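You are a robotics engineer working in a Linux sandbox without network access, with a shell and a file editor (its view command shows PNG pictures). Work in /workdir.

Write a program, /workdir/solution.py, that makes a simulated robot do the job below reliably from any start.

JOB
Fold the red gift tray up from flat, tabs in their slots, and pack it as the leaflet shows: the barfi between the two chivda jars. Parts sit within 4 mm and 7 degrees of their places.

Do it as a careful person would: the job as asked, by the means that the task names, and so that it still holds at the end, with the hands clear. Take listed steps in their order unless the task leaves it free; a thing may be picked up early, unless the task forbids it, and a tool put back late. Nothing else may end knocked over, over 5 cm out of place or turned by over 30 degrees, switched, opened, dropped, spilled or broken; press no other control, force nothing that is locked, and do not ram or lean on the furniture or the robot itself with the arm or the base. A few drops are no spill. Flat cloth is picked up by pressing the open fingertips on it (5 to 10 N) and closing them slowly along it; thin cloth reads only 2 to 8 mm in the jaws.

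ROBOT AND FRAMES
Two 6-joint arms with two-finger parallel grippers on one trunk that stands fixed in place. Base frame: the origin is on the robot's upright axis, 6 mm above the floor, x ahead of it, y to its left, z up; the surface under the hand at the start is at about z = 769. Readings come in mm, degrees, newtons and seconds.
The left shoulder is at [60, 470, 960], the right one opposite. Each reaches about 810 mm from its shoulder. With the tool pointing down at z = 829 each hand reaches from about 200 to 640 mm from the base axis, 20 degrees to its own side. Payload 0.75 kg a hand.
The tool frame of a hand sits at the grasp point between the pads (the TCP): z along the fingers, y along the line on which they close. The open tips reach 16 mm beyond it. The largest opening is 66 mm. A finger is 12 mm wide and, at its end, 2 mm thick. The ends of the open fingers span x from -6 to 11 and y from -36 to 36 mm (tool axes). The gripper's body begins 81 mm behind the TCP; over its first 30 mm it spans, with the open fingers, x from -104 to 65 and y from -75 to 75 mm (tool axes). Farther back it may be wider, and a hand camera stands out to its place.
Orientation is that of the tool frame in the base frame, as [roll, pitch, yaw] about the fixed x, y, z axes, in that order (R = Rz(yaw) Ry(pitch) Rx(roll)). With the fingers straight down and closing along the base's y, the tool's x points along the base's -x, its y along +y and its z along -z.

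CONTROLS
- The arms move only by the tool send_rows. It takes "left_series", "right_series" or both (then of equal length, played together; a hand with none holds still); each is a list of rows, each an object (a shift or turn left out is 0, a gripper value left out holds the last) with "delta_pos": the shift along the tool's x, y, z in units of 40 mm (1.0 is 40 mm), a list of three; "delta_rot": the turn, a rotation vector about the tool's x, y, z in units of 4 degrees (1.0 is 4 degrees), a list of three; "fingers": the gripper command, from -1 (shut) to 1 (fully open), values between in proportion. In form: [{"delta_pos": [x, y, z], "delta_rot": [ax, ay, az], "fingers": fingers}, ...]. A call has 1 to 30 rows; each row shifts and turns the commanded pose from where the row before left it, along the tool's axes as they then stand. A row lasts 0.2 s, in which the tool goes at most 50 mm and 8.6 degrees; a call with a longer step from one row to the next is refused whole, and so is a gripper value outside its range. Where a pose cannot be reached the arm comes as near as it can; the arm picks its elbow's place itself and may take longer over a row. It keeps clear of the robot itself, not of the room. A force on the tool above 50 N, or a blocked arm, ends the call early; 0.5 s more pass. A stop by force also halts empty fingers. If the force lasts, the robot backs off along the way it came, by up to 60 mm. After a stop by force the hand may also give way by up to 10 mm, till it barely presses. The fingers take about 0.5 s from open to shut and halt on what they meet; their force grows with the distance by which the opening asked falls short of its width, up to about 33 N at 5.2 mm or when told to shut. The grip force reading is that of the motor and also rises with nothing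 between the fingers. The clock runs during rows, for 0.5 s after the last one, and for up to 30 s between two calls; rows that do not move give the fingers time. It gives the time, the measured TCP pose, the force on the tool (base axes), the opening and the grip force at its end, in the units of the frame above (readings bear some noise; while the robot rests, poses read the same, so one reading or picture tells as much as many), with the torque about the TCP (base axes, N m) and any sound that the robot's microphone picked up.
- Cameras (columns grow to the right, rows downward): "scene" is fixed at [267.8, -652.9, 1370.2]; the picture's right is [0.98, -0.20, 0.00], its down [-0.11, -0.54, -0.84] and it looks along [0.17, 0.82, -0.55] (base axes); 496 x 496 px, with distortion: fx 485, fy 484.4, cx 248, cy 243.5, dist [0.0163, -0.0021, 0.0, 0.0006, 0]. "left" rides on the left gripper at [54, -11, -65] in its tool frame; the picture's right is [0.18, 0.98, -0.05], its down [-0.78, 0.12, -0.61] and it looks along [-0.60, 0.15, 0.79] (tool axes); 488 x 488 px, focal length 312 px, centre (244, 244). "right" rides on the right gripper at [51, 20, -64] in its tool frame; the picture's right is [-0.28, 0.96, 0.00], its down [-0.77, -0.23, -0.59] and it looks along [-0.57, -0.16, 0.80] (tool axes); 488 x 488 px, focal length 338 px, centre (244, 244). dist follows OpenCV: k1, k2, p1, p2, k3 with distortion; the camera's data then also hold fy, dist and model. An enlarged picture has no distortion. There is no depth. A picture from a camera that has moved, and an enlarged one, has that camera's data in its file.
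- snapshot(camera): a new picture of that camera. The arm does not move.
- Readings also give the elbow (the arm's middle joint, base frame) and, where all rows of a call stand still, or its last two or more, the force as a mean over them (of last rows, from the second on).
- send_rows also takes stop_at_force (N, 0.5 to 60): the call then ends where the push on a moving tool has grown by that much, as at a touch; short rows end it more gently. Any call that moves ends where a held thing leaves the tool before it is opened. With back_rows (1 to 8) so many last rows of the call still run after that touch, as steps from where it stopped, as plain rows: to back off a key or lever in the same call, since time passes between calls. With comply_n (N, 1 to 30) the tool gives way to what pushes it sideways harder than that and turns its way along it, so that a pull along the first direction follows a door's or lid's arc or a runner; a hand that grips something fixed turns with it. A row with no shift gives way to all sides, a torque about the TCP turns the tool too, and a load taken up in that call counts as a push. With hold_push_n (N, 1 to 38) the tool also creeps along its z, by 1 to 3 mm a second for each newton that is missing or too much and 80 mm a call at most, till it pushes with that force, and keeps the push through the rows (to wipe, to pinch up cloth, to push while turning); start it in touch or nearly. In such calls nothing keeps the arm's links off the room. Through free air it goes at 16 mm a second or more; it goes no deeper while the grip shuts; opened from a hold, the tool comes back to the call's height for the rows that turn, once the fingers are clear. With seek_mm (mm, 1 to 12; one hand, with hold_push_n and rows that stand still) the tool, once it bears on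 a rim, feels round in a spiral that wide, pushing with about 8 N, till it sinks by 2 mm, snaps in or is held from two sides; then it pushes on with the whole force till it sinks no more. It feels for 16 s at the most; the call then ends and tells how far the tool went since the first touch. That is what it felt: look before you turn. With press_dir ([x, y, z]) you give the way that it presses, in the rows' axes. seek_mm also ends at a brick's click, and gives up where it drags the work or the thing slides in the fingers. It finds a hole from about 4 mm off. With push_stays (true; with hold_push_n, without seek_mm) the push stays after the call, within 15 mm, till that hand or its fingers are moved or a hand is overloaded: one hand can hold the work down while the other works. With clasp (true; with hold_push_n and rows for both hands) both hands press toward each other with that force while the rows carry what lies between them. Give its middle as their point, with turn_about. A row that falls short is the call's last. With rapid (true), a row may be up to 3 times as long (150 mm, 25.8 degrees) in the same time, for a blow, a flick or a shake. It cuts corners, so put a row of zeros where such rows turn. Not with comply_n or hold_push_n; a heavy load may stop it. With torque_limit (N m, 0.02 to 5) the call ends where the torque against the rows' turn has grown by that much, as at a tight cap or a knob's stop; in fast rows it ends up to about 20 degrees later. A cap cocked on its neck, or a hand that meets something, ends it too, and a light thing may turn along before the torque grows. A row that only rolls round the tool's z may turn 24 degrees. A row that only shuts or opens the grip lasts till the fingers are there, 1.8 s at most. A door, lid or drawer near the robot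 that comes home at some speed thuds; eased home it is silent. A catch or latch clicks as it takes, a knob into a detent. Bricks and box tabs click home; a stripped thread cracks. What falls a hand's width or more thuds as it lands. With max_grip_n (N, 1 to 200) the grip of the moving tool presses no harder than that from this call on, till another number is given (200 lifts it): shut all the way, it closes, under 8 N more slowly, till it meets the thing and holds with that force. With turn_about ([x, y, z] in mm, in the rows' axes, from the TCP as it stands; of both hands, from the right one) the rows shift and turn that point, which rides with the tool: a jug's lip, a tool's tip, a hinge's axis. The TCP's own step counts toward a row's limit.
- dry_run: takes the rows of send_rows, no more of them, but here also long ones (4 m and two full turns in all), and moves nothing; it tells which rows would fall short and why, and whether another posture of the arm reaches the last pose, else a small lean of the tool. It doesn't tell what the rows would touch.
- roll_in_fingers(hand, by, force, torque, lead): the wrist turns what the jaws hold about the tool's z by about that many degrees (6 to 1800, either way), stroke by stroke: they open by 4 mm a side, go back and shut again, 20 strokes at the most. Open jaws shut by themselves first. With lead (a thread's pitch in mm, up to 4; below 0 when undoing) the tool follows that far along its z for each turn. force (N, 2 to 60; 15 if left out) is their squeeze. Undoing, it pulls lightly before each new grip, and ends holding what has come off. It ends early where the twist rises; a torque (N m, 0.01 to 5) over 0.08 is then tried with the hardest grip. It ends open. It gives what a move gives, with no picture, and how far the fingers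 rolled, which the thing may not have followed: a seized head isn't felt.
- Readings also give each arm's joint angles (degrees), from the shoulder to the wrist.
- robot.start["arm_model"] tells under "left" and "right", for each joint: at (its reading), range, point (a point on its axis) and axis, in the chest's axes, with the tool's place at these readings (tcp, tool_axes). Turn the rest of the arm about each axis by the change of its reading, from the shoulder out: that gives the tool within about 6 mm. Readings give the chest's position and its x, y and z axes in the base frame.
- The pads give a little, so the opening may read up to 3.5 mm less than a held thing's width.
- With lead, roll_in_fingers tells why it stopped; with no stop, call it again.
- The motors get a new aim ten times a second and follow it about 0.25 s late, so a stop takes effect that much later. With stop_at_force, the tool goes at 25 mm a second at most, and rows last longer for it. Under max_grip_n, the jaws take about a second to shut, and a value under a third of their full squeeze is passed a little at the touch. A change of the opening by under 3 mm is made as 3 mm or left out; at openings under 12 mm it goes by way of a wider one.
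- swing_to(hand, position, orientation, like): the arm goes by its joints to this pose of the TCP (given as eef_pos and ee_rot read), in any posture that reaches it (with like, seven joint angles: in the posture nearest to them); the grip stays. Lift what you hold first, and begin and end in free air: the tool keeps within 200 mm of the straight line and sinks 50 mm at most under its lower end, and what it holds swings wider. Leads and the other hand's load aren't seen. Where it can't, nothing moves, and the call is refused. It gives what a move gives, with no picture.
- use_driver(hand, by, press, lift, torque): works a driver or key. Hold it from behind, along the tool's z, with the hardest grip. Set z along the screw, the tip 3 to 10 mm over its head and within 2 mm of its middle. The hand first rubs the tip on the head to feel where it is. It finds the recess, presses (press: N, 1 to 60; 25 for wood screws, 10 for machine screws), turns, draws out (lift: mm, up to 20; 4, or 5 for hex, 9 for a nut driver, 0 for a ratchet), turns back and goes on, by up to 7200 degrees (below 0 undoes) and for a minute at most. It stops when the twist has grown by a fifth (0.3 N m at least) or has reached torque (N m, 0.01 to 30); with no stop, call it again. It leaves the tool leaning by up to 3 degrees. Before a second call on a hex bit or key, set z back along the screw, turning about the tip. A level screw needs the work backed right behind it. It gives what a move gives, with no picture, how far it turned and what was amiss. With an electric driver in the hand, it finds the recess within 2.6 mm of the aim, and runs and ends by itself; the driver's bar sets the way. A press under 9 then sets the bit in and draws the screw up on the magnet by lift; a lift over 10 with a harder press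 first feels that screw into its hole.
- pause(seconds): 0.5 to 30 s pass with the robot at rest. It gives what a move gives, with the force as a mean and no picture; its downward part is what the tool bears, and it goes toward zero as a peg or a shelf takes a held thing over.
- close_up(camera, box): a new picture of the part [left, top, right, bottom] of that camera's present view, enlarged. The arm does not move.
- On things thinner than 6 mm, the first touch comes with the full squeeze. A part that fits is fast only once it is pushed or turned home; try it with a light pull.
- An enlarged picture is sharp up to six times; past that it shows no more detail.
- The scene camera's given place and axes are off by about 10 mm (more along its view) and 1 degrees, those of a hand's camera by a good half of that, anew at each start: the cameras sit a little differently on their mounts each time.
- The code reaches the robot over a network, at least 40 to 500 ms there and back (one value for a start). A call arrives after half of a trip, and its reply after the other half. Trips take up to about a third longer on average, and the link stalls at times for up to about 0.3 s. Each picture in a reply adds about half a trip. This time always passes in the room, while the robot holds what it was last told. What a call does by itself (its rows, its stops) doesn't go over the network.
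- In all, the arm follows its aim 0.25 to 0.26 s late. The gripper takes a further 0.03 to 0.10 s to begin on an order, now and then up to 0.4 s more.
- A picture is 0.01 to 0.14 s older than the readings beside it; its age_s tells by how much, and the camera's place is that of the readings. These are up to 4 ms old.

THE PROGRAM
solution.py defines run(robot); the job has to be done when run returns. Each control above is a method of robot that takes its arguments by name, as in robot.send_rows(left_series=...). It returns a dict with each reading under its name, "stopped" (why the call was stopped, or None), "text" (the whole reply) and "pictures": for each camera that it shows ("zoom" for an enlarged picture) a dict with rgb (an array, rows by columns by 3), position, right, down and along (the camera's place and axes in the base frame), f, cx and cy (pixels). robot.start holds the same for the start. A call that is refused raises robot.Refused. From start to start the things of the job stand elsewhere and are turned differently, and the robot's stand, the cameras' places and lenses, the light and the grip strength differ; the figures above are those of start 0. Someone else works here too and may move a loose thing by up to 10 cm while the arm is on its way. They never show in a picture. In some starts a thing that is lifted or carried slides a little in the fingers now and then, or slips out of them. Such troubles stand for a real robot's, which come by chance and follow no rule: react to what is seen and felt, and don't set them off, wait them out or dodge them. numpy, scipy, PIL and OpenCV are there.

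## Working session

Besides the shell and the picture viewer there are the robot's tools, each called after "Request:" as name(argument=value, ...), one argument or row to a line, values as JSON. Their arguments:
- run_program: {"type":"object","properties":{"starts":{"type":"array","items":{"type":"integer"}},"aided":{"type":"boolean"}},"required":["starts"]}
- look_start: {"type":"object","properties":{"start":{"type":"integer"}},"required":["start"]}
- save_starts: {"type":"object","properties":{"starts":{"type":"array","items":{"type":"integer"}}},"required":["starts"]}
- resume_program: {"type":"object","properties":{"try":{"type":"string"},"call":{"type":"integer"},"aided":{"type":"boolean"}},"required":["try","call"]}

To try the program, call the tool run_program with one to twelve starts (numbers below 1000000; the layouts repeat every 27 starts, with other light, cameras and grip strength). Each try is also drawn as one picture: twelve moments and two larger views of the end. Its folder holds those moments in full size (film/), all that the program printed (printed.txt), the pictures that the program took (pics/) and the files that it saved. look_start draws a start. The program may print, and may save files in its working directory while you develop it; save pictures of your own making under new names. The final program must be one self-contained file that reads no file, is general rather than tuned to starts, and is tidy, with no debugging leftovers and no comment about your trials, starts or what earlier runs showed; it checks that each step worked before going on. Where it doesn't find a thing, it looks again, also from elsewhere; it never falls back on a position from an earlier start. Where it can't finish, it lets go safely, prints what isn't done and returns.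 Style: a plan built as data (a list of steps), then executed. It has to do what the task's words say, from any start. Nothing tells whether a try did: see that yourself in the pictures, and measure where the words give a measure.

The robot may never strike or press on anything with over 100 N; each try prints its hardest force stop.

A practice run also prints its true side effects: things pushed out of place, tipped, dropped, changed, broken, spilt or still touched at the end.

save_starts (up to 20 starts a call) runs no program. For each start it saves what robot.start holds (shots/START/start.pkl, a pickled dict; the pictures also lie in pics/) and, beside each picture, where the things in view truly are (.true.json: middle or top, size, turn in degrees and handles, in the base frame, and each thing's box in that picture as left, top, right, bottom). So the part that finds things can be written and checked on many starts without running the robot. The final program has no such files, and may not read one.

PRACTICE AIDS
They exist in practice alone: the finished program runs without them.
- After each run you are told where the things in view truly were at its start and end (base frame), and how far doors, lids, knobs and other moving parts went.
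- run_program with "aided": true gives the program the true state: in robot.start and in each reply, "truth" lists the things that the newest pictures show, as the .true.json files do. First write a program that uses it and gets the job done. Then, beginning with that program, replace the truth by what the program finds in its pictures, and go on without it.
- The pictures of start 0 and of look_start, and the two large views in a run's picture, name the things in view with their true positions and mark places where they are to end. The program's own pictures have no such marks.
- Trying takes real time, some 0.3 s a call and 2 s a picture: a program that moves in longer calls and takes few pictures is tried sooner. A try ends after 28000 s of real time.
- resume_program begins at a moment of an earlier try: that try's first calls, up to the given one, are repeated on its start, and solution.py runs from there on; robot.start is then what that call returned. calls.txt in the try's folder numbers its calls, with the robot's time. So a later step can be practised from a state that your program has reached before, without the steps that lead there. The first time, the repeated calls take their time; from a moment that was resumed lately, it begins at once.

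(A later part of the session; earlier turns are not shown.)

```bash
cd /workdir && cat src/c_see.py src/d_tray.py
```

```text
# ---------------------------------------------------------------- pictures

def camera_pose(picture):
    axes = np.column_stack([picture["right"], picture["down"], picture["along"]])
    return pose(Rotation.from_matrix(axes).as_matrix(), picture["position"])


def tint(rgb, colour):
    """How strongly each pixel has this colour, and which pixels have it."""
    r, g, b = cv2.split(cv2.GaussianBlur(rgb.astype(np.float32), (0, 0), 0.8))
    if colour == "red":
        strength = (r - g) / (r + g + 20)
        return strength, (strength > 0.2) & (b < 0.8 * r) & (g - b < 0.6 * (r - g))
    if colour == "purple":
        strength = (b - g) / (b + g + 20)
        return strength, (strength > 0.16) & (b > r) & (r > 0.9 * g)
    strength = (np.minimum(r, g) - b) / (g + b + 20)
    return strength, (strength > 0.27) & (r > 0.95 * g) & (g > 0.62 * r)


class View:
    """A picture without distortion, its camera's true pose, and the pixels that the robot may hide."""

    def __init__(self, picture, camera, balls):
        self.rgb, self.camera = picture["rgb"], camera
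        self.f, self.centre = picture["f"], np.array([picture["cx"], picture["cy"]], float)
        self.free = np.ones(self.rgb.shape[:2], np.uint8)
        if picture.get("dist") is not None:
            K = np.array([[self.f, 0, self.centre[0]], [0, picture["fy"], self.centre[1]], [0, 0, 1]])
            square = np.array([K[0], [0, self.f, self.centre[1]], K[2]])
            self.rgb, self.free = (cv2.undistort(a, K, np.array(picture["dist"], float), None, square) for a in (self.rgb, self.free))
        self.free &= (self.on_plane(np.indices(self.free.shape).reshape(2, -1).T[:, ::-1], PLATE_TOP)[:, 0] > PLATE_EDGE).reshape(self.free.shape)
        rim = np.array([ray(a) for a in range(0, 360, 30)])
        for c, r in zip(apply(inv(camera), balls[0]), balls[1] + 5):
            if c[2] > r:
                disc = c + r * rim @ facing(c, Y)[:, :2].T
                cv2.fillConvexPoly(self.free, np.int32(np.clip(disc[:, :2] / disc[:, 2:] * self.f + self.centre, -5000, 5000)), 0)

    def project(self, points):
        c = apply(inv(self.camera), points)
        return c[..., :2] / np.maximum(c[..., 2:], 20) * self.f + self.centre

    def on_plane(self, pixels, z):
        d = np.column_stack([(pixels - self.centre) / self.f, np.ones(len(pixels))]) @ self.camera[:3, :3].T
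        return self.camera[:3, 3] + d * ((z - self.camera[2, 3]) / np.minimum(d[:, 2:], -0.05))

    def patches(self, colour):
        """The patches of one colour, holes filled, the largest first."""
        self.strength, mask = tint(self.rgb, colour)
        mask = cv2.morphologyEx(np.uint8(mask), cv2.MORPH_OPEN, np.ones((2, 2)))
        mask = cv2.morphologyEx(mask, cv2.MORPH_CLOSE, np.ones((7, 7)))
        outlines = sorted(cv2.findContours(mask, cv2.RETR_EXTERNAL, cv2.CHAIN_APPROX_NONE)[0], key=cv2.contourArea, reverse=True)
        return [cv2.drawContours(np.zeros_like(mask), [c], 0, 1, -1) for c in outlines[:12] if cv2.contourArea(c) > 40]

    def take(self, mask):
        """Take this mask as the thing to be fitted, and find its border to a part of a pixel."""
        self.coarse = cv2.resize(mask * 255, None, fx=0.5, fy=0.5, interpolation=cv2.INTER_AREA) > 127
        self.counts = self.free[::2, ::2][:self.coarse.shape[0], :self.coarse.shape[1]] > 0
        usable = cv2.erode(self.free, np.ones((9, 9)), borderValue=0)
        p = np.vstack([np.zeros((0, 2), int)] + [c[::3, 0] for c in cv2.findContours(mask, cv2.RETR_EXTERNAL, cv2.CHAIN_APPROX_NONE)[0]])
        p = p[usable[p[:, 1], p[:, 0]] > 0]
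        inward = np.dstack(np.gradient(cv2.GaussianBlur(np.float32(mask), (0, 0), 2))[::-1])[p[:, 1], p[:, 0]]
        inward /= np.linalg.norm(inward, axis=1, keepdims=True) + 1e-9
        s = np.arange(-3.5, 3.1, 0.5)
        line = p[:, None] + s[:, None] * inward[:, None]
        rise = np.maximum(np.diff(map_coordinates(self.strength, [line[..., 1], line[..., 0]], order=1), axis=1), 0) ** 2 + 1e-12
        self.border = p + inward * (rise @ (s[1:] - 0.25) / rise.sum(1))[:, None]

    def outlines(self, solids):
        corners = np.split(self.project(np.vstack(solids)), np.cumsum([len(s) for s in solids])[:-1])
        return [c[cv2.convexHull(np.float32(c), returnPoints=False)[:, 0]] for c in corners]

    def drawn(self, solids):
        mask = np.zeros(self.coarse.shape, np.uint8)
        for outline in self.outlines(solids):
            cv2.fillConvexPoly(mask, np.int32(outline * 8 - 4), 1, shift=4)
        return mask > 0

    def mismatch(self, solids):
        """The area in which these convex solids and the mask differ, as a share of the mask."""
        return np.count_nonzero((self.drawn(solids) != self.coarse) & self.counts) / (np.count_nonzero(self.coarse & self.counts) + 10)

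    def misses(self, solids):
        """By how many pixels each point of the border lies outside these convex solids."""
        result = np.full(len(self.border), 1e3)
        for corners in self.outlines(solids):
            normals = (np.roll(corners, -1, 0) - corners)[:, ::-1] * (1, -1)
            normals /= np.linalg.norm(normals, axis=1, keepdims=True) + 1e-12
            result = np.minimum(result, (normals @ self.border.T - (corners * normals).sum(1)[:, None]).max(0))
        return result


def descend(cost, x, steps, rounds=4):
    """Lower a cost one number at a time, in ever smaller steps."""
    x, best = np.array(x, float), cost(x)
    for scale in 0.5 ** np.arange(rounds):
        for _ in range(12):
            before = best
            for i in np.nonzero(steps)[0]:
                for sign in (1, -1):
                    trial = x.copy()
                    trial[i] += sign * scale * steps[i]
                    value = cost(trial)
                    if value < best:
                        x, best = trial, value
                        break
            if best == before:
                break
    return x, best


def fit(views, shape, doubt, starts=None):
    """The numbers x for which the solids shape(x) match the views, each expected within its doubt of 0.

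    Also gives the share of the border that is explained, and the fit's Jacobian."""
    doubt = np.asarray(doubt, float)
    loose = doubt > 0

    def rough(x):
        solids = shape(x)
        return np.mean([v.mismatch(solids) for v in views]) + 0.001 * np.sum(np.log1p((x[loose] / doubt[loose]) ** 2))

    def misses(y):
        x[loose] = y
        solids = shape(x)
        return np.concatenate([v.misses(solids) for v in views])

    def residuals(y, scale):
        e = misses(y) / scale
        return np.r_[e / np.sqrt(1 + e * e / 4), 3 * y / doubt[loose]]

    x = min((descend(rough, s, doubt) for s in starts or [np.zeros(len(doubt))]), key=lambda found: found[1])[0]
    for scale in (2.5, 0.7):
        result = least_squares(residuals, x[loose], args=(scale,), x_scale=doubt[loose], max_nfev=25, ftol=1e-4)
    return x, np.mean(np.r_[np.abs(misses(result.x)) < 2, np.zeros(3)]), result.jac


# ---------------------------------------------------------------- the tray

# In the tray's own axes x runs along it, toward the end that is being folded, and z is 0 on the table.
CARD = 3.0
HALF_WIDTH, WALL, HEIGHT = 69.0, 63.0, 66.0
EAR_CREASE = 104.9
END_CREASES = (108.3, 171.3, 178.2)
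FLAP_END = 239.1


def plate(half):
    """The corners of both faces of a piece of card."""
    return np.array([[(x, y, z) for x, y in half] for z in (0, CARD)], float)


def mirrored(half):
    return plate(half + [(x, -y) for x, y in half])


FLOOR = mirrored([(-108.3, 69), (108.3, 69)])
LONG_WALL = plate([(-104.9, 69), (104.9, 69), (104.9, 131.9), (-104.9, 131.9)])
EAR = plate([(104.9, 129.9), (144.9, 127.2), (169.7, 113.9), (169.7, 76.2), (165.7, 72.2), (104.9, 72.2)])
END = [mirrored([(108.3, 68.7), (113, 70.4), (171.8, 70.4)]), mirrored([(171.3, 66.5), (178.2, 66.3)]),
       mirrored([(178.2, 66.3), (FLAP_END, 63.4)])]
# Places in Tray.angles, by side (the sign of y) and end (the sign of x).
WALLS = {1: 0, -1: 1}
EARS = {(1, 1): 2, (1, -1): 3, (-1, 1): 4, (-1, -1): 5}
ENDS = {1: [6, 7, 8], -1: [9, 10, 11]}


class Tray:
    """Where the tray lies, and how far each of its creases is folded."""

    def __init__(self, place, angles=None):
        self.place, self.angles = place, np.zeros(12) if angles is None else np.array(angles, float)

    def at(self, x, y, z=0.0):
        return apply(self.place, (x, y, z))

    def bent(self, changes):
        return Tray(self.place, [changes.get(i, angle) for i, angle in enumerate(self.angles)])

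    def reversed(self):
        """The same tray, with its axes turned toward the other end."""
        return Tray(self.place @ level(0, 0, 0, 180), self.angles[[1, 0, 5, 4, 3, 2, 9, 10, 11, 6, 7, 8]])

    def parts(self):
        """Each piece of card, with the pose that takes it from the flat blank to where it is."""
        yield self.place, FLOOR
        for side, i in WALLS.items():
            wall = about((0, HALF_WIDTH, CARD / 2), X, self.angles[i])
            yield self.place @ np.diag([1, side, 1, 1]) @ wall, LONG_WALL
            for end in ENDS:
                yield self.place @ np.diag([end, side, 1, 1]) @ wall @ about((EAR_CREASE, 0, CARD / 2), -Y, self.angles[EARS[end, side]]), EAR
        for end, creases in ENDS.items():
            T = self.place @ np.diag([end, 1, 1, 1])
            for x, i, faces in zip(END_CREASES, creases, END):
                T = T @ about((x, 0, CARD / 2), -Y, self.angles[i])
                yield T, faces

    def solids(self, eye):
        """What looks red from the eye: the near face of each piece, and of the outer end walls their edges too."""
        return [apply(T, np.vstack(faces) if faces is END[0] else faces[int((eye - T[:3, 3]) @ T[:3, 2] > 0)]) for T, faces in self.parts()]

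    def corners(self):
        return np.vstack([apply(T, np.vstack(faces)) for T, faces in self.parts()])


def take_red(view, tray):
    """Take the red patches of a view that can belong to the tray, and not the leaflet's drawings."""
    patches = view.patches("red")
    if not patches:
        raise Trouble("the tray is not in view")
    expected = np.zeros_like(patches[0])
    for outline in view.outlines(tray.solids(view.camera[:3, 3])):
        cv2.fillConvexPoly(expected, np.int32(outline), 1)
    view.take(sum(p for p in patches if p.sum() > 0.4 * patches[0].sum() or (p & expected).sum() > 0.8 * p.sum()))


def sight_blank(view, place, shift, tilt):
    """The flat blank's pose as this view has it, in all six numbers, and the weights of their errors."""
    take_red(view, Tray(place))
    middle = view.on_plane(2 * np.argwhere(view.coarse).mean(0)[None, ::-1], place[2, 3])[0]
    pivot = inv(place) @ pose(place[:3, :3], middle)

    def moved(x):
        return place @ pivot @ small(x) @ inv(pivot)

    x, explained, jacobian = fit([view], lambda x: Tray(moved(x)).solids(view.camera[:3, 3]), [shift] * 3 + [tilt] * 3)
    spread = 4 * np.linalg.inv(jacobian.T @ jacobian) + np.diag([0.3, 0.3, 0.4, 0.08, 0.08, 0.08]) ** 2
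    return moved(x), pivot, np.linalg.cholesky(np.linalg.inv(spread)).T, explained


def sight_tray(view, guesses, shift=8.0, bend=12.0):
    """The tray as this view has it, found from the best of some guesses, and the share of its border that is explained."""
    first = guesses[0]
    take_red(view, first)

    def moved(x):
        return Tray(first.place @ small(x), first.angles + x[6:])

    starts = [np.r_[D[:3, 3], np.degrees(log_rot(D[:3, :3])), g.angles - first.angles] for g in guesses for D in [inv(first.place) @ g.place]]
    doubt = np.r_[shift, shift, 1, 0.3, 0.3, shift / 2, bend * np.array([1] * 6 + [0.6, 0.15, 0.6] * 2)]
    x, explained, _ = fit([view], lambda x: moved(x).solids(view.camera[:3, 3]), doubt, starts)
    seen = moved(x)
    return Tray(level(*seen.place[:2, 3], first.place[2, 3], heading(seen.place[:3, 0])), seen.angles), explained


def guess_blank(view):
    """A first pose of the blank, from the size and the long axis of the largest red patch."""
    patches = view.patches("red")
    if not patches:
        raise Trouble("no red tray is in view")
    pixels = cv2.findContours(patches[0], cv2.RETR_EXTERNAL, cv2.CHAIN_APPROX_NONE)[0][0][:, 0]
    eye, z = view.camera[2, 3], view.camera[2, 3] - 700
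    area = sum(cv2.contourArea(cv2.convexHull(np.float32(s[:, :2]))) for s in Tray(np.eye(4)).solids(Z))
    z = eye - (eye - z) * math.sqrt(area / cv2.contourArea(np.float32(view.on_plane(pixels, z)[:, :2])))
    m = cv2.moments(np.float32(view.on_plane(pixels, z)[:, :2]))
    return level(m["m10"] / m["m00"], m["m01"] / m["m00"], z, heading((m["mu20"] - m["mu02"], 2 * m["mu11"])) / 2 % 180)


class TableMap:
    """The bare table round the blank: as far out from it as the views agree on no edge."""

    CELL = 2.0
    HALF = np.array([680.0, 440.0])

    def __init__(self):
        x, y = np.meshgrid(*(np.arange(-h, h, self.CELL) for h in self.HALF))
        self.grid = np.dstack([x, y, 0 * x])
        self.edges, self.looks = np.zeros(x.shape, np.uint8), np.zeros(x.shape, np.uint8)

    def add(self, view, blank):
        """Count the edges in a view in which the flat blank has this pose."""
        points = apply(blank, self.grid)
        pixels = np.float32(view.project(points))
        flat = np.log(cv2.remap(cv2.GaussianBlur(np.float32(view.rgb), (0, 0), 0.7), pixels, None, cv2.INTER_LINEAR) + 20)
        step = np.hypot(*np.gradient(cv2.GaussianBlur(flat, (0, 0), 0.8), axis=(0, 1))).max(2)
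        steep = np.linalg.norm(points - view.camera[:3, 3], axis=2) < 2.4 * (view.camera[2, 3] - blank[2, 3])
        known = cv2.erode(cv2.remap(view.free, pixels, None, cv2.INTER_NEAREST), np.ones((11, 11))) & steep
        self.edges += cv2.dilate(np.uint8(step > 0.03), np.ones((3, 3))) & known
        self.looks += known

    def finish(self, blank):
        self.blank = blank
        covered = np.zeros(self.looks.shape, np.uint8)
        for solid in Tray(np.eye(4)).solids(Z):
            cv2.fillConvexPoly(covered, cv2.convexHull(np.int32((solid[:, :2] + self.HALF) / self.CELL)), 1)
        bare = np.uint8(self.edges < 0.45 * self.looks) | cv2.dilate(covered, np.ones((15, 15)))
        middle, flags = tuple(self.HALF / self.CELL), cv2.INTER_NEAREST | cv2.WARP_FILL_OUTLIERS
        rays = np.minimum.accumulate(cv2.warpPolar(bare, (700, 1440), middle, 350, flags), axis=1)
        rays = cv2.morphologyEx(rays, cv2.MORPH_OPEN, np.ones((25, 1)))
        bare = cv2.warpPolar(rays, bare.shape[::-1], middle, 350, flags | cv2.WARP_INVERSE_MAP)
        self.bare = self._distances(bare)
        # Card may also pass over the table's front edge, as far as the robot's own plate.
        toward_robot = -blank[0, :2] * 90 / self.CELL
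        beyond = cv2.warpAffine(bare, np.column_stack([np.eye(2), toward_robot]), bare.shape[::-1], flags=cv2.INTER_NEAREST)
        ahead = np.all(apply(blank, self.grid)[..., :2] > (PLATE_EDGE, Tray(blank).corners()[:, 1].min()), axis=2)
        self.airy = self._distances(bare | beyond & ahead)
        self.grid = None

    def _distances(self, mask):
        return np.float16(self.CELL * (cv2.distanceTransform(mask, cv2.DIST_L2, 5) - cv2.distanceTransform(1 - mask, cv2.DIST_L2, 5)))

    def room(self, points, overhang=False):
        """How far each of these points is from the end of the bare table."""
        p = (apply(inv(self.blank), points)[..., :2] + self.HALF) / self.CELL
        p = np.int32(np.clip(p, 0, np.array(self.bare.shape[::-1]) - 1))
        return np.float32((self.airy if overhang else self.bare)[p[..., 1], p[..., 0]])
```

```bash
cd /workdir && cat src/e_cell.py src/f_fold.py
```

```text
# ---------------------------------------------------------------- the workplace

# How far off Arm.errors may be, and then the blank's place and turn. All places are reckoned from the left arm's foot.
DOUBT = {"left": np.array([0.01, 0.2, 0.2, 3, 3, 3, 6, 6, 6, 0.5, 0.5, 0.5, 0.01, 0.01, 0.01, 30, 30, 30, 2]),
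         "right": np.array([1.5, 0.2, 0.2, 3, 3, 3, 6, 6, 6, 0.5, 0.5, 0.5, 15, 15, 1.5, 0.01, 0.01, 0.01, 0.01])}
# Views of the blank for calibration: where along it, and the tool's lean, roll and lean aside.
CALIBRATION = {
    "left": [(60, 0, 0, 0), (60, 15, 80, 0), (90, 25, 160, 0), (-110, 45, 160, 10), (-20, 15, -160, -20), (20, 20, -80, 20),
             (130, -25, -60, -15), (-90, 0, 0, 0)],
    "right": [(-130, 10, 0, 0), (-150, 35, 60, -20), (-150, 60, 150, 0), (-150, 35, -60, 20), (-170, 0, 10, 0)]}
TABLE_VIEWS = {"left": [(0, 130), (280, 70), (450, -30)], "right": [(-230, 80)]}


class Cell:
    """What is known of the workplace: the arms, the tray, and how the cameras truly sit."""

    def __init__(self, robot):
        self.link = Link(robot)
        self.left, self.right = (Arm(self.link, hand) for hand in SIDE)
        self.scene_picture = robot.start["pictures"]["scene"]
        self.scene_fix = np.eye(4)
        self.tray, self.map, self.held_down = None, TableMap(), False

    @property
    def table(self):
        return self.tray.place[2, 3]

    def balls(self):
        return [np.concatenate(part) for part in zip(*(arm.balls(arm.now(), arm.opening()) for arm in (self.left, self.right)))]

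    def scene_view(self, around=None):
        """A new picture of the scene camera, enlarged around these points if any are given."""
        if around is None:
            picture = self.link.call("snapshot", camera="scene")["pictures"]["scene"]
        else:
            pixels = self.old_scene_view().project(around)
            size = self.scene_picture["rgb"].shape[0] - 1
            half = min(size / 2, max(40, np.ptp(pixels, axis=0).max() / 2 + 15))
            middle = np.clip((pixels.min(0) + pixels.max(0)) / 2, half, size - half)
            picture = self.link.call("close_up", camera="scene", box=np.r_[middle - half, middle + half].round().tolist())["pictures"]["zoom"]
        return View(picture, self.scene_fix @ camera_pose(picture), self.balls())

    def old_scene_view(self):
        return View(self.scene_picture, self.scene_fix @ camera_pose(self.scene_picture), self.balls())

    def hand_view(self, arm):
        picture = self.link.call("snapshot", camera=arm.hand)["pictures"][arm.hand]
        read = camera_pose(picture) @ inv(arm.given_mount)
        view = View(picture, arm.true(read, arm.joints(), arm.errors) @ arm.mount(), self.balls())
        view.read, view.joints = read, arm.joints()
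        return view

    def park(self, arm):
        """Put an arm where it hides least of the table from the scene camera."""
        eye, side = np.array(self.scene_picture["position"]), SIDE[arm.hand]
        sights = np.array([unit((x, y, 770) - eye) for x in range(220, 740, 40) for y in range(-380, 620, 40)])

        def hidden(T):
            centres, radii = arm.balls(T, OPEN)
            off = np.linalg.norm(np.cross(sights[:, None], centres - eye), axis=2) - radii
            return np.count_nonzero(off.min(1) < 20) + np.linalg.norm(T[:3, 3] - (250, 350 * side, 1020)) / 50

        spots = [np.array([x, y * side, 1020.0]) for x in (120, 200, 280) for y in (170, 280, 400, 520, 620)]
        poses = [pose(arm.leaning(p, 0), p) for p in spots]
        arm.swing(min((T for T in poses if arm.reaches(T)), key=hidden))


def viewpoint(arm, R, target, distance):
    """The tool pose with axes R from which the hand camera has the target between the fingertips."""
    tips = apply(inv(arm.mount()), (3, 0, 16))
    return pose(R, target - R @ apply(arm.mount(), distance * unit((tips[0] / tips[2], -0.17, 1))))


def overlook(arm, target, distance, axes=()):
    """Bring a hand's camera over a point, with one of these tool axes or else as steeply as it can; tell if it got there."""
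    if arm.opening() < OPEN - 8:
        arm.grip(OPEN)
    axes = [*axes, *(arm.leaning(target, lean) for lean in (*range(-20, 70, 5), -35, -50))]
    return arm.swing_to_first(viewpoint(arm, R, target, distance) for R in axes)


def find_blank(cell):
    for arm in (cell.right, cell.left):
        cell.park(arm)
    cell.scene_fix = np.eye(4)
    whole = cell.scene_view()
    guess = guess_blank(whole)
    seen, _, _, explained = sight_blank(cell.scene_view(Tray(guess).corners()), guess, 20, 2)
    if explained < 0.75:
        raise Trouble("the flat tray was not made out")
    cell.map.add(whole, seen)
    cell.blank_in_scene = seen
    cell.tray = Tray(level(*seen[:3, 3], heading(seen[:3, 0])))


def calibrate(cell, arm):
    """Find the offsets of an arm's joints and camera from views of the blank. The left arm also fixes where that lies."""
    sightings, first, x = [], cell.tray.place, np.zeros(19)
    doubt = DOUBT[arm.hand]

    def misfit(x, view, seen, pivot, weights):
        camera = arm.true(view.read, view.joints, x) @ arm.given_mount @ small(x[6:12])
        D = inv(seen @ pivot) @ view.camera @ inv(camera) @ first @ level(*x[15:]) @ pivot
        return weights @ np.r_[D[:3, 3], np.degrees(log_rot(D[:3, :3]))]

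    def fitted(sightings):
        return least_squares(lambda x: np.concatenate([x / doubt] + [misfit(x, *s) for s in sightings]), x, x_scale=doubt)

    for along, lean, roll, aside in CALIBRATION[arm.hand]:
        target = cell.tray.at(along, 0)
        poses = (viewpoint(arm, arm.leaning(target, lean + more, roll, aside), target, 290) for more in (*range(0, 45, 5), -15, -30))
        if not arm.swing_to_first(T for T in poses if arm.lowest(T) > cell.table + 85):
            continue
        view = cell.hand_view(arm)
        seen, pivot, weights, explained = sight_blank(view, cell.tray.place, 20, 4)
        if explained > 0.7:
            sightings.append((view, seen, pivot, weights))
            if fitted(sightings).cost > 15 + 3 * len(sightings):
                sightings = min((sightings[:i] + sightings[i + 1:] for i in range(len(sightings))), key=lambda rest: fitted(rest).cost)
            x = fitted(sightings).x
            arm.errors, cell.tray = x[:15], Tray(first @ level(*x[15:]))
    cell.residual = fitted(sightings).cost, len(sightings)
    if len(sightings) < len(CALIBRATION[arm.hand]) - 3:
        raise Trouble("the views of the flat tray do not agree")
    cell.scene_fix = cell.tray.place @ inv(cell.blank_in_scene)
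    for view, seen, *_ in sightings:
        cell.map.add(view, seen)
    for spot in TABLE_VIEWS[arm.hand]:
        if overlook(arm, cell.tray.at(*spot), 400):
            cell.map.add(cell.hand_view(arm), cell.tray.place)
    cell.park(arm)


def look(cell, arm, *others, **doubts):
    """Bring the tray up to date from where a hand is. It is expected as it is known, or else as one of the others."""
    tray, explained = sight_tray(cell.hand_view(arm), (cell.tray,) + others, **doubts)
    cell.explained = explained
    if explained < 0.6:
        raise Trouble("the tray is not as expected")
    cell.tray = tray


def survey(cell, *others, **doubts):
    """Look along the whole tray, from above the end that is being folded."""
    axes = [cell.tray.place[:3, :3] @ turn(Y, -lean) @ facing(-Z, -Y) for lean in (20, 12, 4, -4)]
    if not overlook(cell.left, cell.tray.at(20, 0, 20), 340, axes if cell.tray.place[1, 0] > 0 else ()):
        raise Trouble("the tray is out of the left hand's sight")
    look(cell, cell.left, *others, **doubts)


def approach(cell, arm, hover):
    """Bring a hand over the tray, and see from there that the tray has stayed."""
    before = cell.tray
    arm.swing(hover)
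    look(cell, arm, shift=3, bend=0)
    if max(gap(before.place, cell.tray.place)) > 12:
        raise Trouble("the tray has been moved")


# ---------------------------------------------------------------- folding

HOVER = 130.0  # height of the fingertips between two pieces of work


class Plane:
    """Waypoints in an upright plane of the tray, with the jaws closing in that plane.

    A place in it is (outward, height); flip picks one of the two ways round that the hand can be."""

    def __init__(self, tray, x, y, outward, flip=1):
        self.frame, self.flip = tray.place @ level(x, y, 0, outward - 90), flip

    def pose(self, tip, lean=0.0, width=0.0):
        """The inner finger's tip is at tip, and the hand leans inward by lean."""
        return self.frame @ at_tip(turn(X, lean) @ facing(-Z, self.flip * Y), (0, *tip), -self.flip, width)

    def __call__(self, tip, lean=0.0, width=0.0, press=0.0, squeeze=0.0, toward=270):
        return self.pose(tip, lean, width), max(0.0, width - squeeze), self.frame[:3, :3] @ (0, *(press * ray(toward)))


def easier_flip(arm, poses, stretch=0.98):
    """The way round in which the hand goes through poses(flip) with the least roll of its wrist; None if in neither."""
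    rolls = {flip: max(abs(arm.solve(T)[5]) for T in poses(flip)) for flip in (1, -1) if arm.reaches(*poses(flip), stretch=stretch)}
    return min(rolls, key=rolls.get, default=None)


def springs_back_to(peak):
    return max(0.6 * (peak - 14), min(82, peak - 62))


def pinch_stroke(length, rest, most):
    """How a flap that rests at an angle is bent further by one hand, which leans by no more than most.

    One fingertip pins the card down inside the crease. The other finger takes the flap's edge along as the hand leans
    over, and once the flap lies along that finger, its tip squeezes the flap down.
    Gives how far inside the pin is, and rows of (the flap's angle, lean, opening) for the edge and for the tip."""
    out, up = length * ray(rest)
    inside = float(np.clip(OPEN - 2.5 + 0.08 * up - out, 3, 55))
    most = min(most, np.interp(inside, (10, 21, 40, 55), (55, 50, 35, 28)))

    def tip_gap(angle, lean):
        return (1.5 + ray(angle) @ (1.5 + 2 * ray(lean)[1], inside)) / ray(angle - lean)[1]

    by_edge = []
    for angle in np.arange(rest, 150, 3.0):
        edge = length * ray(angle) + (inside, -2)
        across = math.sqrt(max(1.0, edge @ edge - up * up))
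        lean = heading(edge) - heading((across, up))
        if by_edge and (lean > most or angle - lean > 80):
            break
        by_edge.append((angle, lean, max(across - 0.08 * up - 2, tip_gap(angle, lean) if angle - lean > 60 else 0)))
    angle, lean, _ = by_edge[-1]
    if angle - lean < 65:
        return inside, by_edge, []
    last = np.interp(inside, (12, 21, 40, 55), (135, 143, 153, 156))
    by_tip = [(a, np.interp(a, (angle, last - 12), (lean, most))) for a in span(angle, last, 4)]
    return inside, by_edge, [(a, k, tip_gap(a, k)) for a, k in by_tip]


def pinch_poses(plane, most):
    return [plane.pose((0, HOVER), 0, OPEN)] + [plane.pose((-inside, CARD), lean, width) for inside, lean, width in
                                                ((0, -2, OPEN), (10, 0.4 * most, 60), (10, 0.7 * most, 60), (10, most, 50), (22, most - 5, 18))]


def pinch_spot(cell, tray, creases, most, stretch=0.98):
    """The first of these places on a crease at which the left hand can pinch, and the way round; None if at none."""
    for crease in creases:
        flip = easier_flip(cell.left, lambda flip: pinch_poses(Plane(tray, *crease, flip), most), stretch)
        if flip:
            return crease, flip
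    return None


def pinch_up(cell, index, length, creases, most):
    """Bend a flap further with one stroke of the left hand. A place on its crease is x, y and the outward direction."""
    arm, spot = cell.left, pinch_spot(cell, cell.tray, creases, most)
    if spot is None:
        raise Trouble("the crease is out of reach")
    crease, flip = spot
    approach(cell, arm, Plane(cell.tray, *crease, flip).pose((0, HOVER), 0, OPEN))
    before, at = cell.tray, Plane(cell.tray, *crease, flip)
    rest = max(0.0, before.angles[index])
    out, up = length * ray(rest)
    inside, by_edge, by_tip = pinch_stroke(length, rest, most)
    expected = max(rest, springs_back_to((by_edge + by_tip)[-1][0]))
    pin = max(-inside, out + 3 - OPEN - 0.08 * up), CARD
    clear, width = max(pin[0], (out - OPEN) / 2), by_edge[0][2]
    back = [row for row in (by_edge + by_tip)[::-2] if row[0] > expected - 6]
    lean, flat = back[-1][1], rest < 15

    def squeeze(width):
        """The limit on the grip only holds while the jaws are not told to open, so a flat flap gets one order."""
        return width - by_edge[-1][2] + 6 if flat else 8

    arm.go(at((clear, up + 14), -2.2, OPEN), grip=10 if flat else 8)
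    arm.trim()
    arm.go(at((clear, 12), -2.2, OPEN), at((pin[0], 7), -2.2, OPEN), at(pin, -2.2, OPEN), at(pin, -2.2, OPEN, 30), step=6)
    arm.go(at(pin, -2.2, width, 30, squeeze(width)), wait=3)
    press = 30 + np.clip(24 - arm.reading("force")[2], -4, 8)
    with contextlib.suppress(Trouble):  # a flap that slips off early has still gained something
        arm.go(*[at(pin, lean, width, press, squeeze(width)) for _, lean, width in by_edge])
        if by_tip:
            arm.go(*[at(pin, lean, width, press + 2, 1.5) for _, lean, width in by_tip], wait=1, grip=25)
        arm.go(*[at(pin, lean, width, 28, flat * squeeze(width)) for _, lean, width in back])
    arm.go(at(pin, lean, OPEN, 20), wait=2)
    arm.go(at((pin[0], 8), lean, OPEN), at((0, 25), lean, OPEN), at((0, 80), lean, OPEN), at((0, HOVER), 0, OPEN))
    cell.tray = before.bent({index: expected})
    survey(cell, before)


def wall_pinch(tray, side):
    """A long wall's length, where it can be pinched, and how far. A flat one leaves the jaws room only at its ears."""
    if tray.angles[WALLS[side]] < 15:
        return 60.2, [(x, side * HALF_WIDTH, side * 90) for x in (118, -118)], 50
    return WALL, [(x, side * HALF_WIDTH, side * 90) for x in (15, -40, 60, -85, 90)], 55


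INNER_CREASE = [(END_CREASES[2], 0, 0)]
```

```bash
cd /workdir && cat src/g_end.py src/h_move.py
```

```text
def holding_pose(arm, tray, stretch=0.98):
    """Where the right hand presses the far end down while the left one folds; None if it does not reach."""
    x, z, leans = (-102, HEIGHT, (50, 55, 45, 60)) if tray.angles[ENDS[-1][0]] > 60 else (-122, CARD, (35, 40, 45, 50, 30))
    for lean in leans:
        T = tray.place @ at_tip(turn(Y, -lean) @ facing(-Z, Y), (x, 0, z + 5.5 * ray(lean)[1]))
        if arm.reaches(backed_off(T), raised(T, 10), T, stretch=stretch):
            return T
    return None


def backed_off(T):
    return raised(T @ pose(None, -50 * Z), 60)


def hold_down(cell):
    arm, T = cell.right, holding_pose(cell.right, cell.tray)
    if T is None:
        raise Trouble("the tray is out of the right hand's reach")
    arm.swing(backed_off(T))
    arm.go((raised(T, 14), 50))
    arm.trim()
    arm.go((T, 50), (T, 50, -6 * Z), step=6)
    along, touched = cell.tray.place[:3, 0], arm.tip()
    # On top of a closed end it also pushes along the tray, until that begins to slide; else the tray would tip up.
    for push in range(6, 24, 4) if touched[2] > cell.table + HEIGHT / 2 else [0]:
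        arm.go((T, 50, push * along - 30 * Z), wait=1)
        if (arm.tip() - touched) @ along > 1:
            break
    cell.held_down = True


def let_up(cell):
    arm, T = cell.right, cell.right.aim
    cell.held_down = False
    arm.go(raised(T, 14), backed_off(T))
    cell.park(arm)


def ear_pose(tray, side, flip, angle, wall=90):
    """The pose in which the fingers hold an ear from above, with it and its wall folded so far."""
    along = turn(X, wall) @ turn(-Y, angle) @ X
    grasp = (EAR_CREASE, HALF_WIDTH, CARD / 2) + turn(X, wall) @ (0, 27, 0) + 50 * along
    return tray.place @ at_tip(facing(-Z, flip * turn(Z, -side * angle) @ Y), grasp * (1, side, 1))


def ear_flip(cell, tray, side, stretch=0.98):
    def poses(flip):
        held = [ear_pose(tray, side, flip, angle) for angle in (-5, 70, 147, 80)]
        return [raised(held[0], 90), *held, raised(held[-1], 70)]

    return easier_flip(cell.left, poses, stretch)


def fold_ear(cell, side):
    """Take an ear between the fingers and turn it about its crease, well past square, since it springs back."""
    arm, before, flip = cell.left, cell.tray, ear_flip(cell, cell.tray, side)
    if flip is None:
        raise Trouble("the ear is out of reach")
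    rest = float(np.clip(before.angles[EARS[1, side]], -5, 90))
    first = ear_pose(before, side, flip, rest, before.angles[WALLS[side]])
    arm.swing(raised(first, 90))
    arm.go((raised(first, 42), OPEN), grip=200)
    arm.trim()
    arm.go(first, (ear_pose(before, side, flip, rest), 0), step=10, wait=3)
    arm.go(*[ear_pose(before, side, flip, a) for a in (*span(rest, 147, 6), 147, 147, *span(147, 92, 7))], swivel=7.5)
    arm.grip(40)
    arm.go(raised(arm.aim, 70))
    cell.tray = before.bent({EARS[1, side]: 80, WALLS[side]: 81})
    survey(cell, before)


def on_flap(outer, top, inner, along, out=0.0):
    """A place on the back of the inner wall, with the three creases of the end folded so far."""
    angle = outer + top + inner
    return (END_CREASES[0], CARD / 2) + WALL * ray(outer) + 7 * ray(outer + top) + along * ray(angle) + out * ray(angle - 90)


def roll_stroke(at):
    """The waypoints in which the fingers get under the end flap, lift it, curl it over the ears and squeeze it double."""
    def astride(outer, angle, height, press=0.0, squeeze=0.0):
        tip = on_flap(outer, 0.3 * (angle - outer), 0.7 * (angle - outer), 47, 1.5)
        across = (END_CREASES[0], CARD / 2) + height * ray(outer) + 1.5 * ray(outer - 90) - tip
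        return at(tip, max(-47, heading(across), 0.6 * (angle - 272)), min(OPEN, np.linalg.norm(across)), press, squeeze)

    under = [at((260, 100), -47), at((255, 14), -47), at((255, 3), -47), at((231, 3), -47, 0, 2)]
    lift = [at(on_flap(0, 0, a, 52 - a / 8), -47) for a in span(0, 40, 4)]
    lift += [at(on_flap(a, 10, 31, 47), -47, min(46, a)) for a in span(0, 62, 4)]
    curl = [astride(*row) for row in ((76, 135, 60), (83, 160, 44), (86, 180, 32), (88, 200, 22, 4))]
    return under, lift, curl, [astride(90, a, 21, 12, OPEN) for a in span(200, 270, 10)]


def seat_stroke(tray, flip, side):
    """The waypoints in which one fingertip keeps the inner wall tucked in, while the other climbs on top and presses it home."""
    def tips(outer, height=35.0, lean=12.0, push=(4, 0, 0)):
        inner = np.array([100 - 0.45 * lean, 0, height])
        across = np.multiply(outer, (1, side, 1)) - inner
        width, down = np.linalg.norm(across), turn(Y, -lean) @ -Z
        R = facing(down - (down @ across) * across / width ** 2, flip * across)
        return tray.place @ at_tip(R, inner, -flip, width), width, tray.place[:3, :3] @ push

    climb = [tips((148, 0, 24), 24, 0), tips((141, 36, 40), 29, 6), tips((122, 44, 68), 35, 10), tips((115, 43, 78)), tips((103, 44, 78))]
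    presses = (102, 8), (100.5, 20), (100, 32), (100, 42), (100, 12), (99.5, 36), (99.5, 48)
    return climb, [tips((x, 49, 67), push=(8, 0, -press)) for x, press in presses]


def roll_way(cell, tray, stretch=0.98):
    """The way round in which the left hand can close the end, and the side to which it then turns; None if there is none."""
    def poses(flip):
        at = Plane(tray, 0, 0, 0, flip)
        rolling = (260, 100, -47, 0), (255, 3, -47, 0), (135, 110, -47, 46), (60, 70, -38, 62), (100, 22, 0, 9)
        return [at.pose(tip, lean, width) for *tip, lean, width in rolling] + [w[0] for w in seat_stroke(tray, flip, side)[0][1::3]]

    for side in (-1, 1):
        flip = easier_flip(cell.left, poses, stretch)
        if flip:
            return flip, side
    return None


def roll_end(cell):
    arm, way = cell.left, roll_way(cell, cell.tray)
    if way is None:
        raise Trouble("the end flap is out of reach")
    at = Plane(cell.tray, 0, 0, 0, way[0])
    under, lift, curl, squeeze = roll_stroke(at)
    arm.swing(under[0][0])
    arm.go(under[1], step=12, grip=200)
    arm.trim()
    arm.go(*under[2:], step=4)
    arm.go(*lift)
    peek(cell)
    arm.go(*curl, step=5, swivel=3)
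    peek(cell)
    clicks = cell.link.clicks
    arm.go(*squeeze, step=3, swivel=2, wait=2)
    for _ in range(4):
        if arm.opening() > 14:
            arm.go(at((105 - arm.opening(), 18), -5, arm.opening() + 4, 12), wait=2)
            arm.go(squeeze[-1], step=2, wait=6)
    peek(cell)
    if not 6 < arm.opening() < 22:
        raise Trouble("the end wall did not double over")
    climb, presses = seat_stroke(cell.tray, *way)
    arm.go(*climb, step=6, swivel=5)
    peek(cell)
    for n, press in enumerate(presses):
        if n < 4 or cell.link.clicks < clicks + 2:
            arm.go(press, swivel=2, wait=1)
            peek(cell)
    arm.go(climb[-1][0])
    arm.go(pose(None, cell.tray.place[:3, :3] @ (-10, 0, 4)) @ arm.aim)
    arm.rise(70)
    before = cell.tray
    cell.tray = before.bent(dict.fromkeys(ENDS[1] + [EARS[1, 1], EARS[1, -1]], 90) | dict.fromkeys(WALLS.values(), 87))
    survey(cell, before)


# ---------------------------------------------------------------- moving the tray

EASY = 0.94  # the stretch of an arm that is planned with; it leaves room for the tray to drift
FOLLOWS = 0.92  # the share of their way that the tray goes with fingertips pressed on it


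def suits_walls(cell, tray, stretch=EASY):
    return all(pinch_spot(cell, tray, *wall_pinch(t, side)[1:], stretch) for side in WALLS for t in (tray, tray.bent({WALLS[side]: 45})))


def suits_end(cell, tray, stretch=EASY):
    for_hand = apply(tray.place, [(300, 60, 0), (300, -60, 0), (380, 60, 0), (380, -60, 0), (150, -135, 0), (70, -125, 0)])
    return (tray.place[1, 0] > 0.5 and cell.map.room(for_hand, True).min() > (0.98 - stretch) * 300 - 5
            and holding_pose(cell.right, tray, stretch) is not None and roll_way(cell, tray, stretch)
            and all(ear_flip(cell, tray, side, stretch) for side in WALLS)
            and pinch_spot(cell, tray, INNER_CREASE, 40, stretch))


def route(cell, handle, suits, turns):
    """The places through which the tray can slide, held at a point of it, to the nearest one that suits."""
    tray, pivot = cell.tray, cell.tray.at(*handle)
    shifts = np.stack(np.meshgrid(np.arange(-300, 301, 15.0), np.arange(-450, 451, 15.0), 0, indexing="ij"), -1)
    rotations = np.array([turn(Z, a) for a in turns])

    def room(points, overhang):
        hull = cv2.convexHull(np.float32(points[:, :2]))[:, 0]
        rim = np.vstack([np.linspace(a, b, int(np.linalg.norm(b - a) / 50) + 1, False) for a, b in zip(hull, np.roll(hull, 1, 0))])
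        return np.min([cell.map.room(pivot + shifts + rotations @ ((*p, pivot[2]) - pivot), overhang) for p in rim], axis=0)

    def place(index):
        return pose(None, shifts[index[0], index[1], 0]) @ about(pivot, Z, turns[index[2]]) @ tray.place

    held = [[cell.left.reaches(pose(cell.left.leaning(p, 0), p), stretch=0.96) for p in row] for row in pivot + shifts[:, :, 0]]
    spare = np.minimum(room(tray.corners(), True), room(apply(tray.place, FLOOR[0]), False) + 25)
    toll = (np.maximum(0, 25 - spare) / 3) ** 2 + 200 * ~np.array(held)[..., None]
    steps = np.linalg.norm((np.indices((3, 3, 3)).T - 1) * (15, 15, 20), axis=-1).T
    cost, start = np.full(toll.shape, 1e6), tuple(np.array(toll.shape) // 2)
    cost[start] = 0
    for _ in range(90):
        cost = np.minimum(cost, grey_erosion(cost, structure=-steps, mode="nearest") + toll)
    options = np.argwhere((toll < 15) & (cost < 4000))
    for index in options[np.argsort(cost[tuple(options.T)])]:
        if suits(cell, Tray(place(index), tray.angles)):
            path, padded = [index], np.pad(cost, 1, constant_values=1e6)
            while tuple(path[-1]) != start:
                i, j, k = path[-1]
                path.append(path[-1] - 1 + np.unravel_index(np.argmin(padded[i:i + 3, j:j + 3, k:k + 3] + np.where(steps, steps, 1e6)), (3, 3, 3)))
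            return [place(index) for index in path[::-1]]
    raise Trouble("there is no place for the tray within reach")


def drag(cell, suits):
    """Press two fingertips on the floor of the tray and draw it to a place that suits."""
    arm = cell.left
    handle = min(((x, y, CARD) for x in (-40, 0, 40) for y in (-20, 0, 20)), key=lambda p: np.linalg.norm(cell.tray.at(*p) - arm.chain.shoulder))
    places = route(cell, handle, suits, [0])
    point = cell.tray.at(*handle)
    hovers = [raised(at_tip(arm.leaning(point, lean), point), HOVER) for lean in range(0, 45, 5)]
    hover = next((T for T in hovers if arm.reaches(T)), hovers[-1])
    approach(cell, arm, hover)
    path = [at_tip(hover[:3, :3], point + (apply(place, handle) - point) / FOLLOWS) for place in places]
    arm.go((raised(path[0], 12), 60))
    arm.go((path[0], 60), (path[0], 60, -22 * Z), step=6)
    arm.go(*[(T, 60, 5 * unit(T[:3, 3] - S[:3, 3]) - 22 * Z) for S, T in zip(path, path[1:])], step=12, wait=1)
    before, moved = cell.tray, FOLLOWS * (arm.now() - path[0])[:3, 3] * (1, 1, 0)
    arm.go(raised(arm.now(), 8))
    arm.rise(HOVER)
    cell.tray = Tray(pose(None, moved) @ before.place, before.angles)
    survey(cell, *[Tray(blend(before.place, cell.tray.place, t), before.angles) for t in np.arange(0, 1, 0.125)], shift=20)


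def slide(cell, suits):
    """Take a standing wall between the fingers, and slide and turn the tray toward a place that suits."""
    arm, before = cell.left, cell.tray
    middle = apply(inv(before.place), before.corners())[:, 0].mean()
    side = min(WALLS, key=lambda side: np.linalg.norm(before.at(middle, side * HALF_WIDTH) - arm.chain.shoulder))
    places = route(cell, (middle, side * HALF_WIDTH, 55), suits, np.arange(-240, 241, 10))

    def held(place, flip):
        return place @ at_tip(facing(-Z, flip * Y), (middle, side * HALF_WIDTH, 38))

    def reached(flip):
        return next((n for n in range(len(places), 0, -1) if arm.reaches(*[held(place, flip) for place in places[:n]])), 0)

    flip = max((1, -1), key=reached)
    places = places[:reached(flip)]
    if len(places) < 2:
        raise Trouble("the tray's wall is out of reach")
    above = held(before.place @ pose(None, 8 * side * Y), flip)
    approach(cell, arm, arm.drawn_in(raised(above, 90)))
    arm.go((raised(above, 38), OPEN), grip=20)
    arm.trim()
    arm.go((above, OPEN), (held(before.place, flip), 30), (held(before.place, flip), 0), step=10, wait=4)
    arm.go(*[raised(held(place, flip), 3) for place in places], step=16, wait=1, grip=200)
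    cell.tray = Tray(places[-1], before.angles)
    arm.go(held(places[-1], flip), (held(places[-1], flip), 40), wait=2)
    arm.rise(90)
    survey(cell, shift=15)
```

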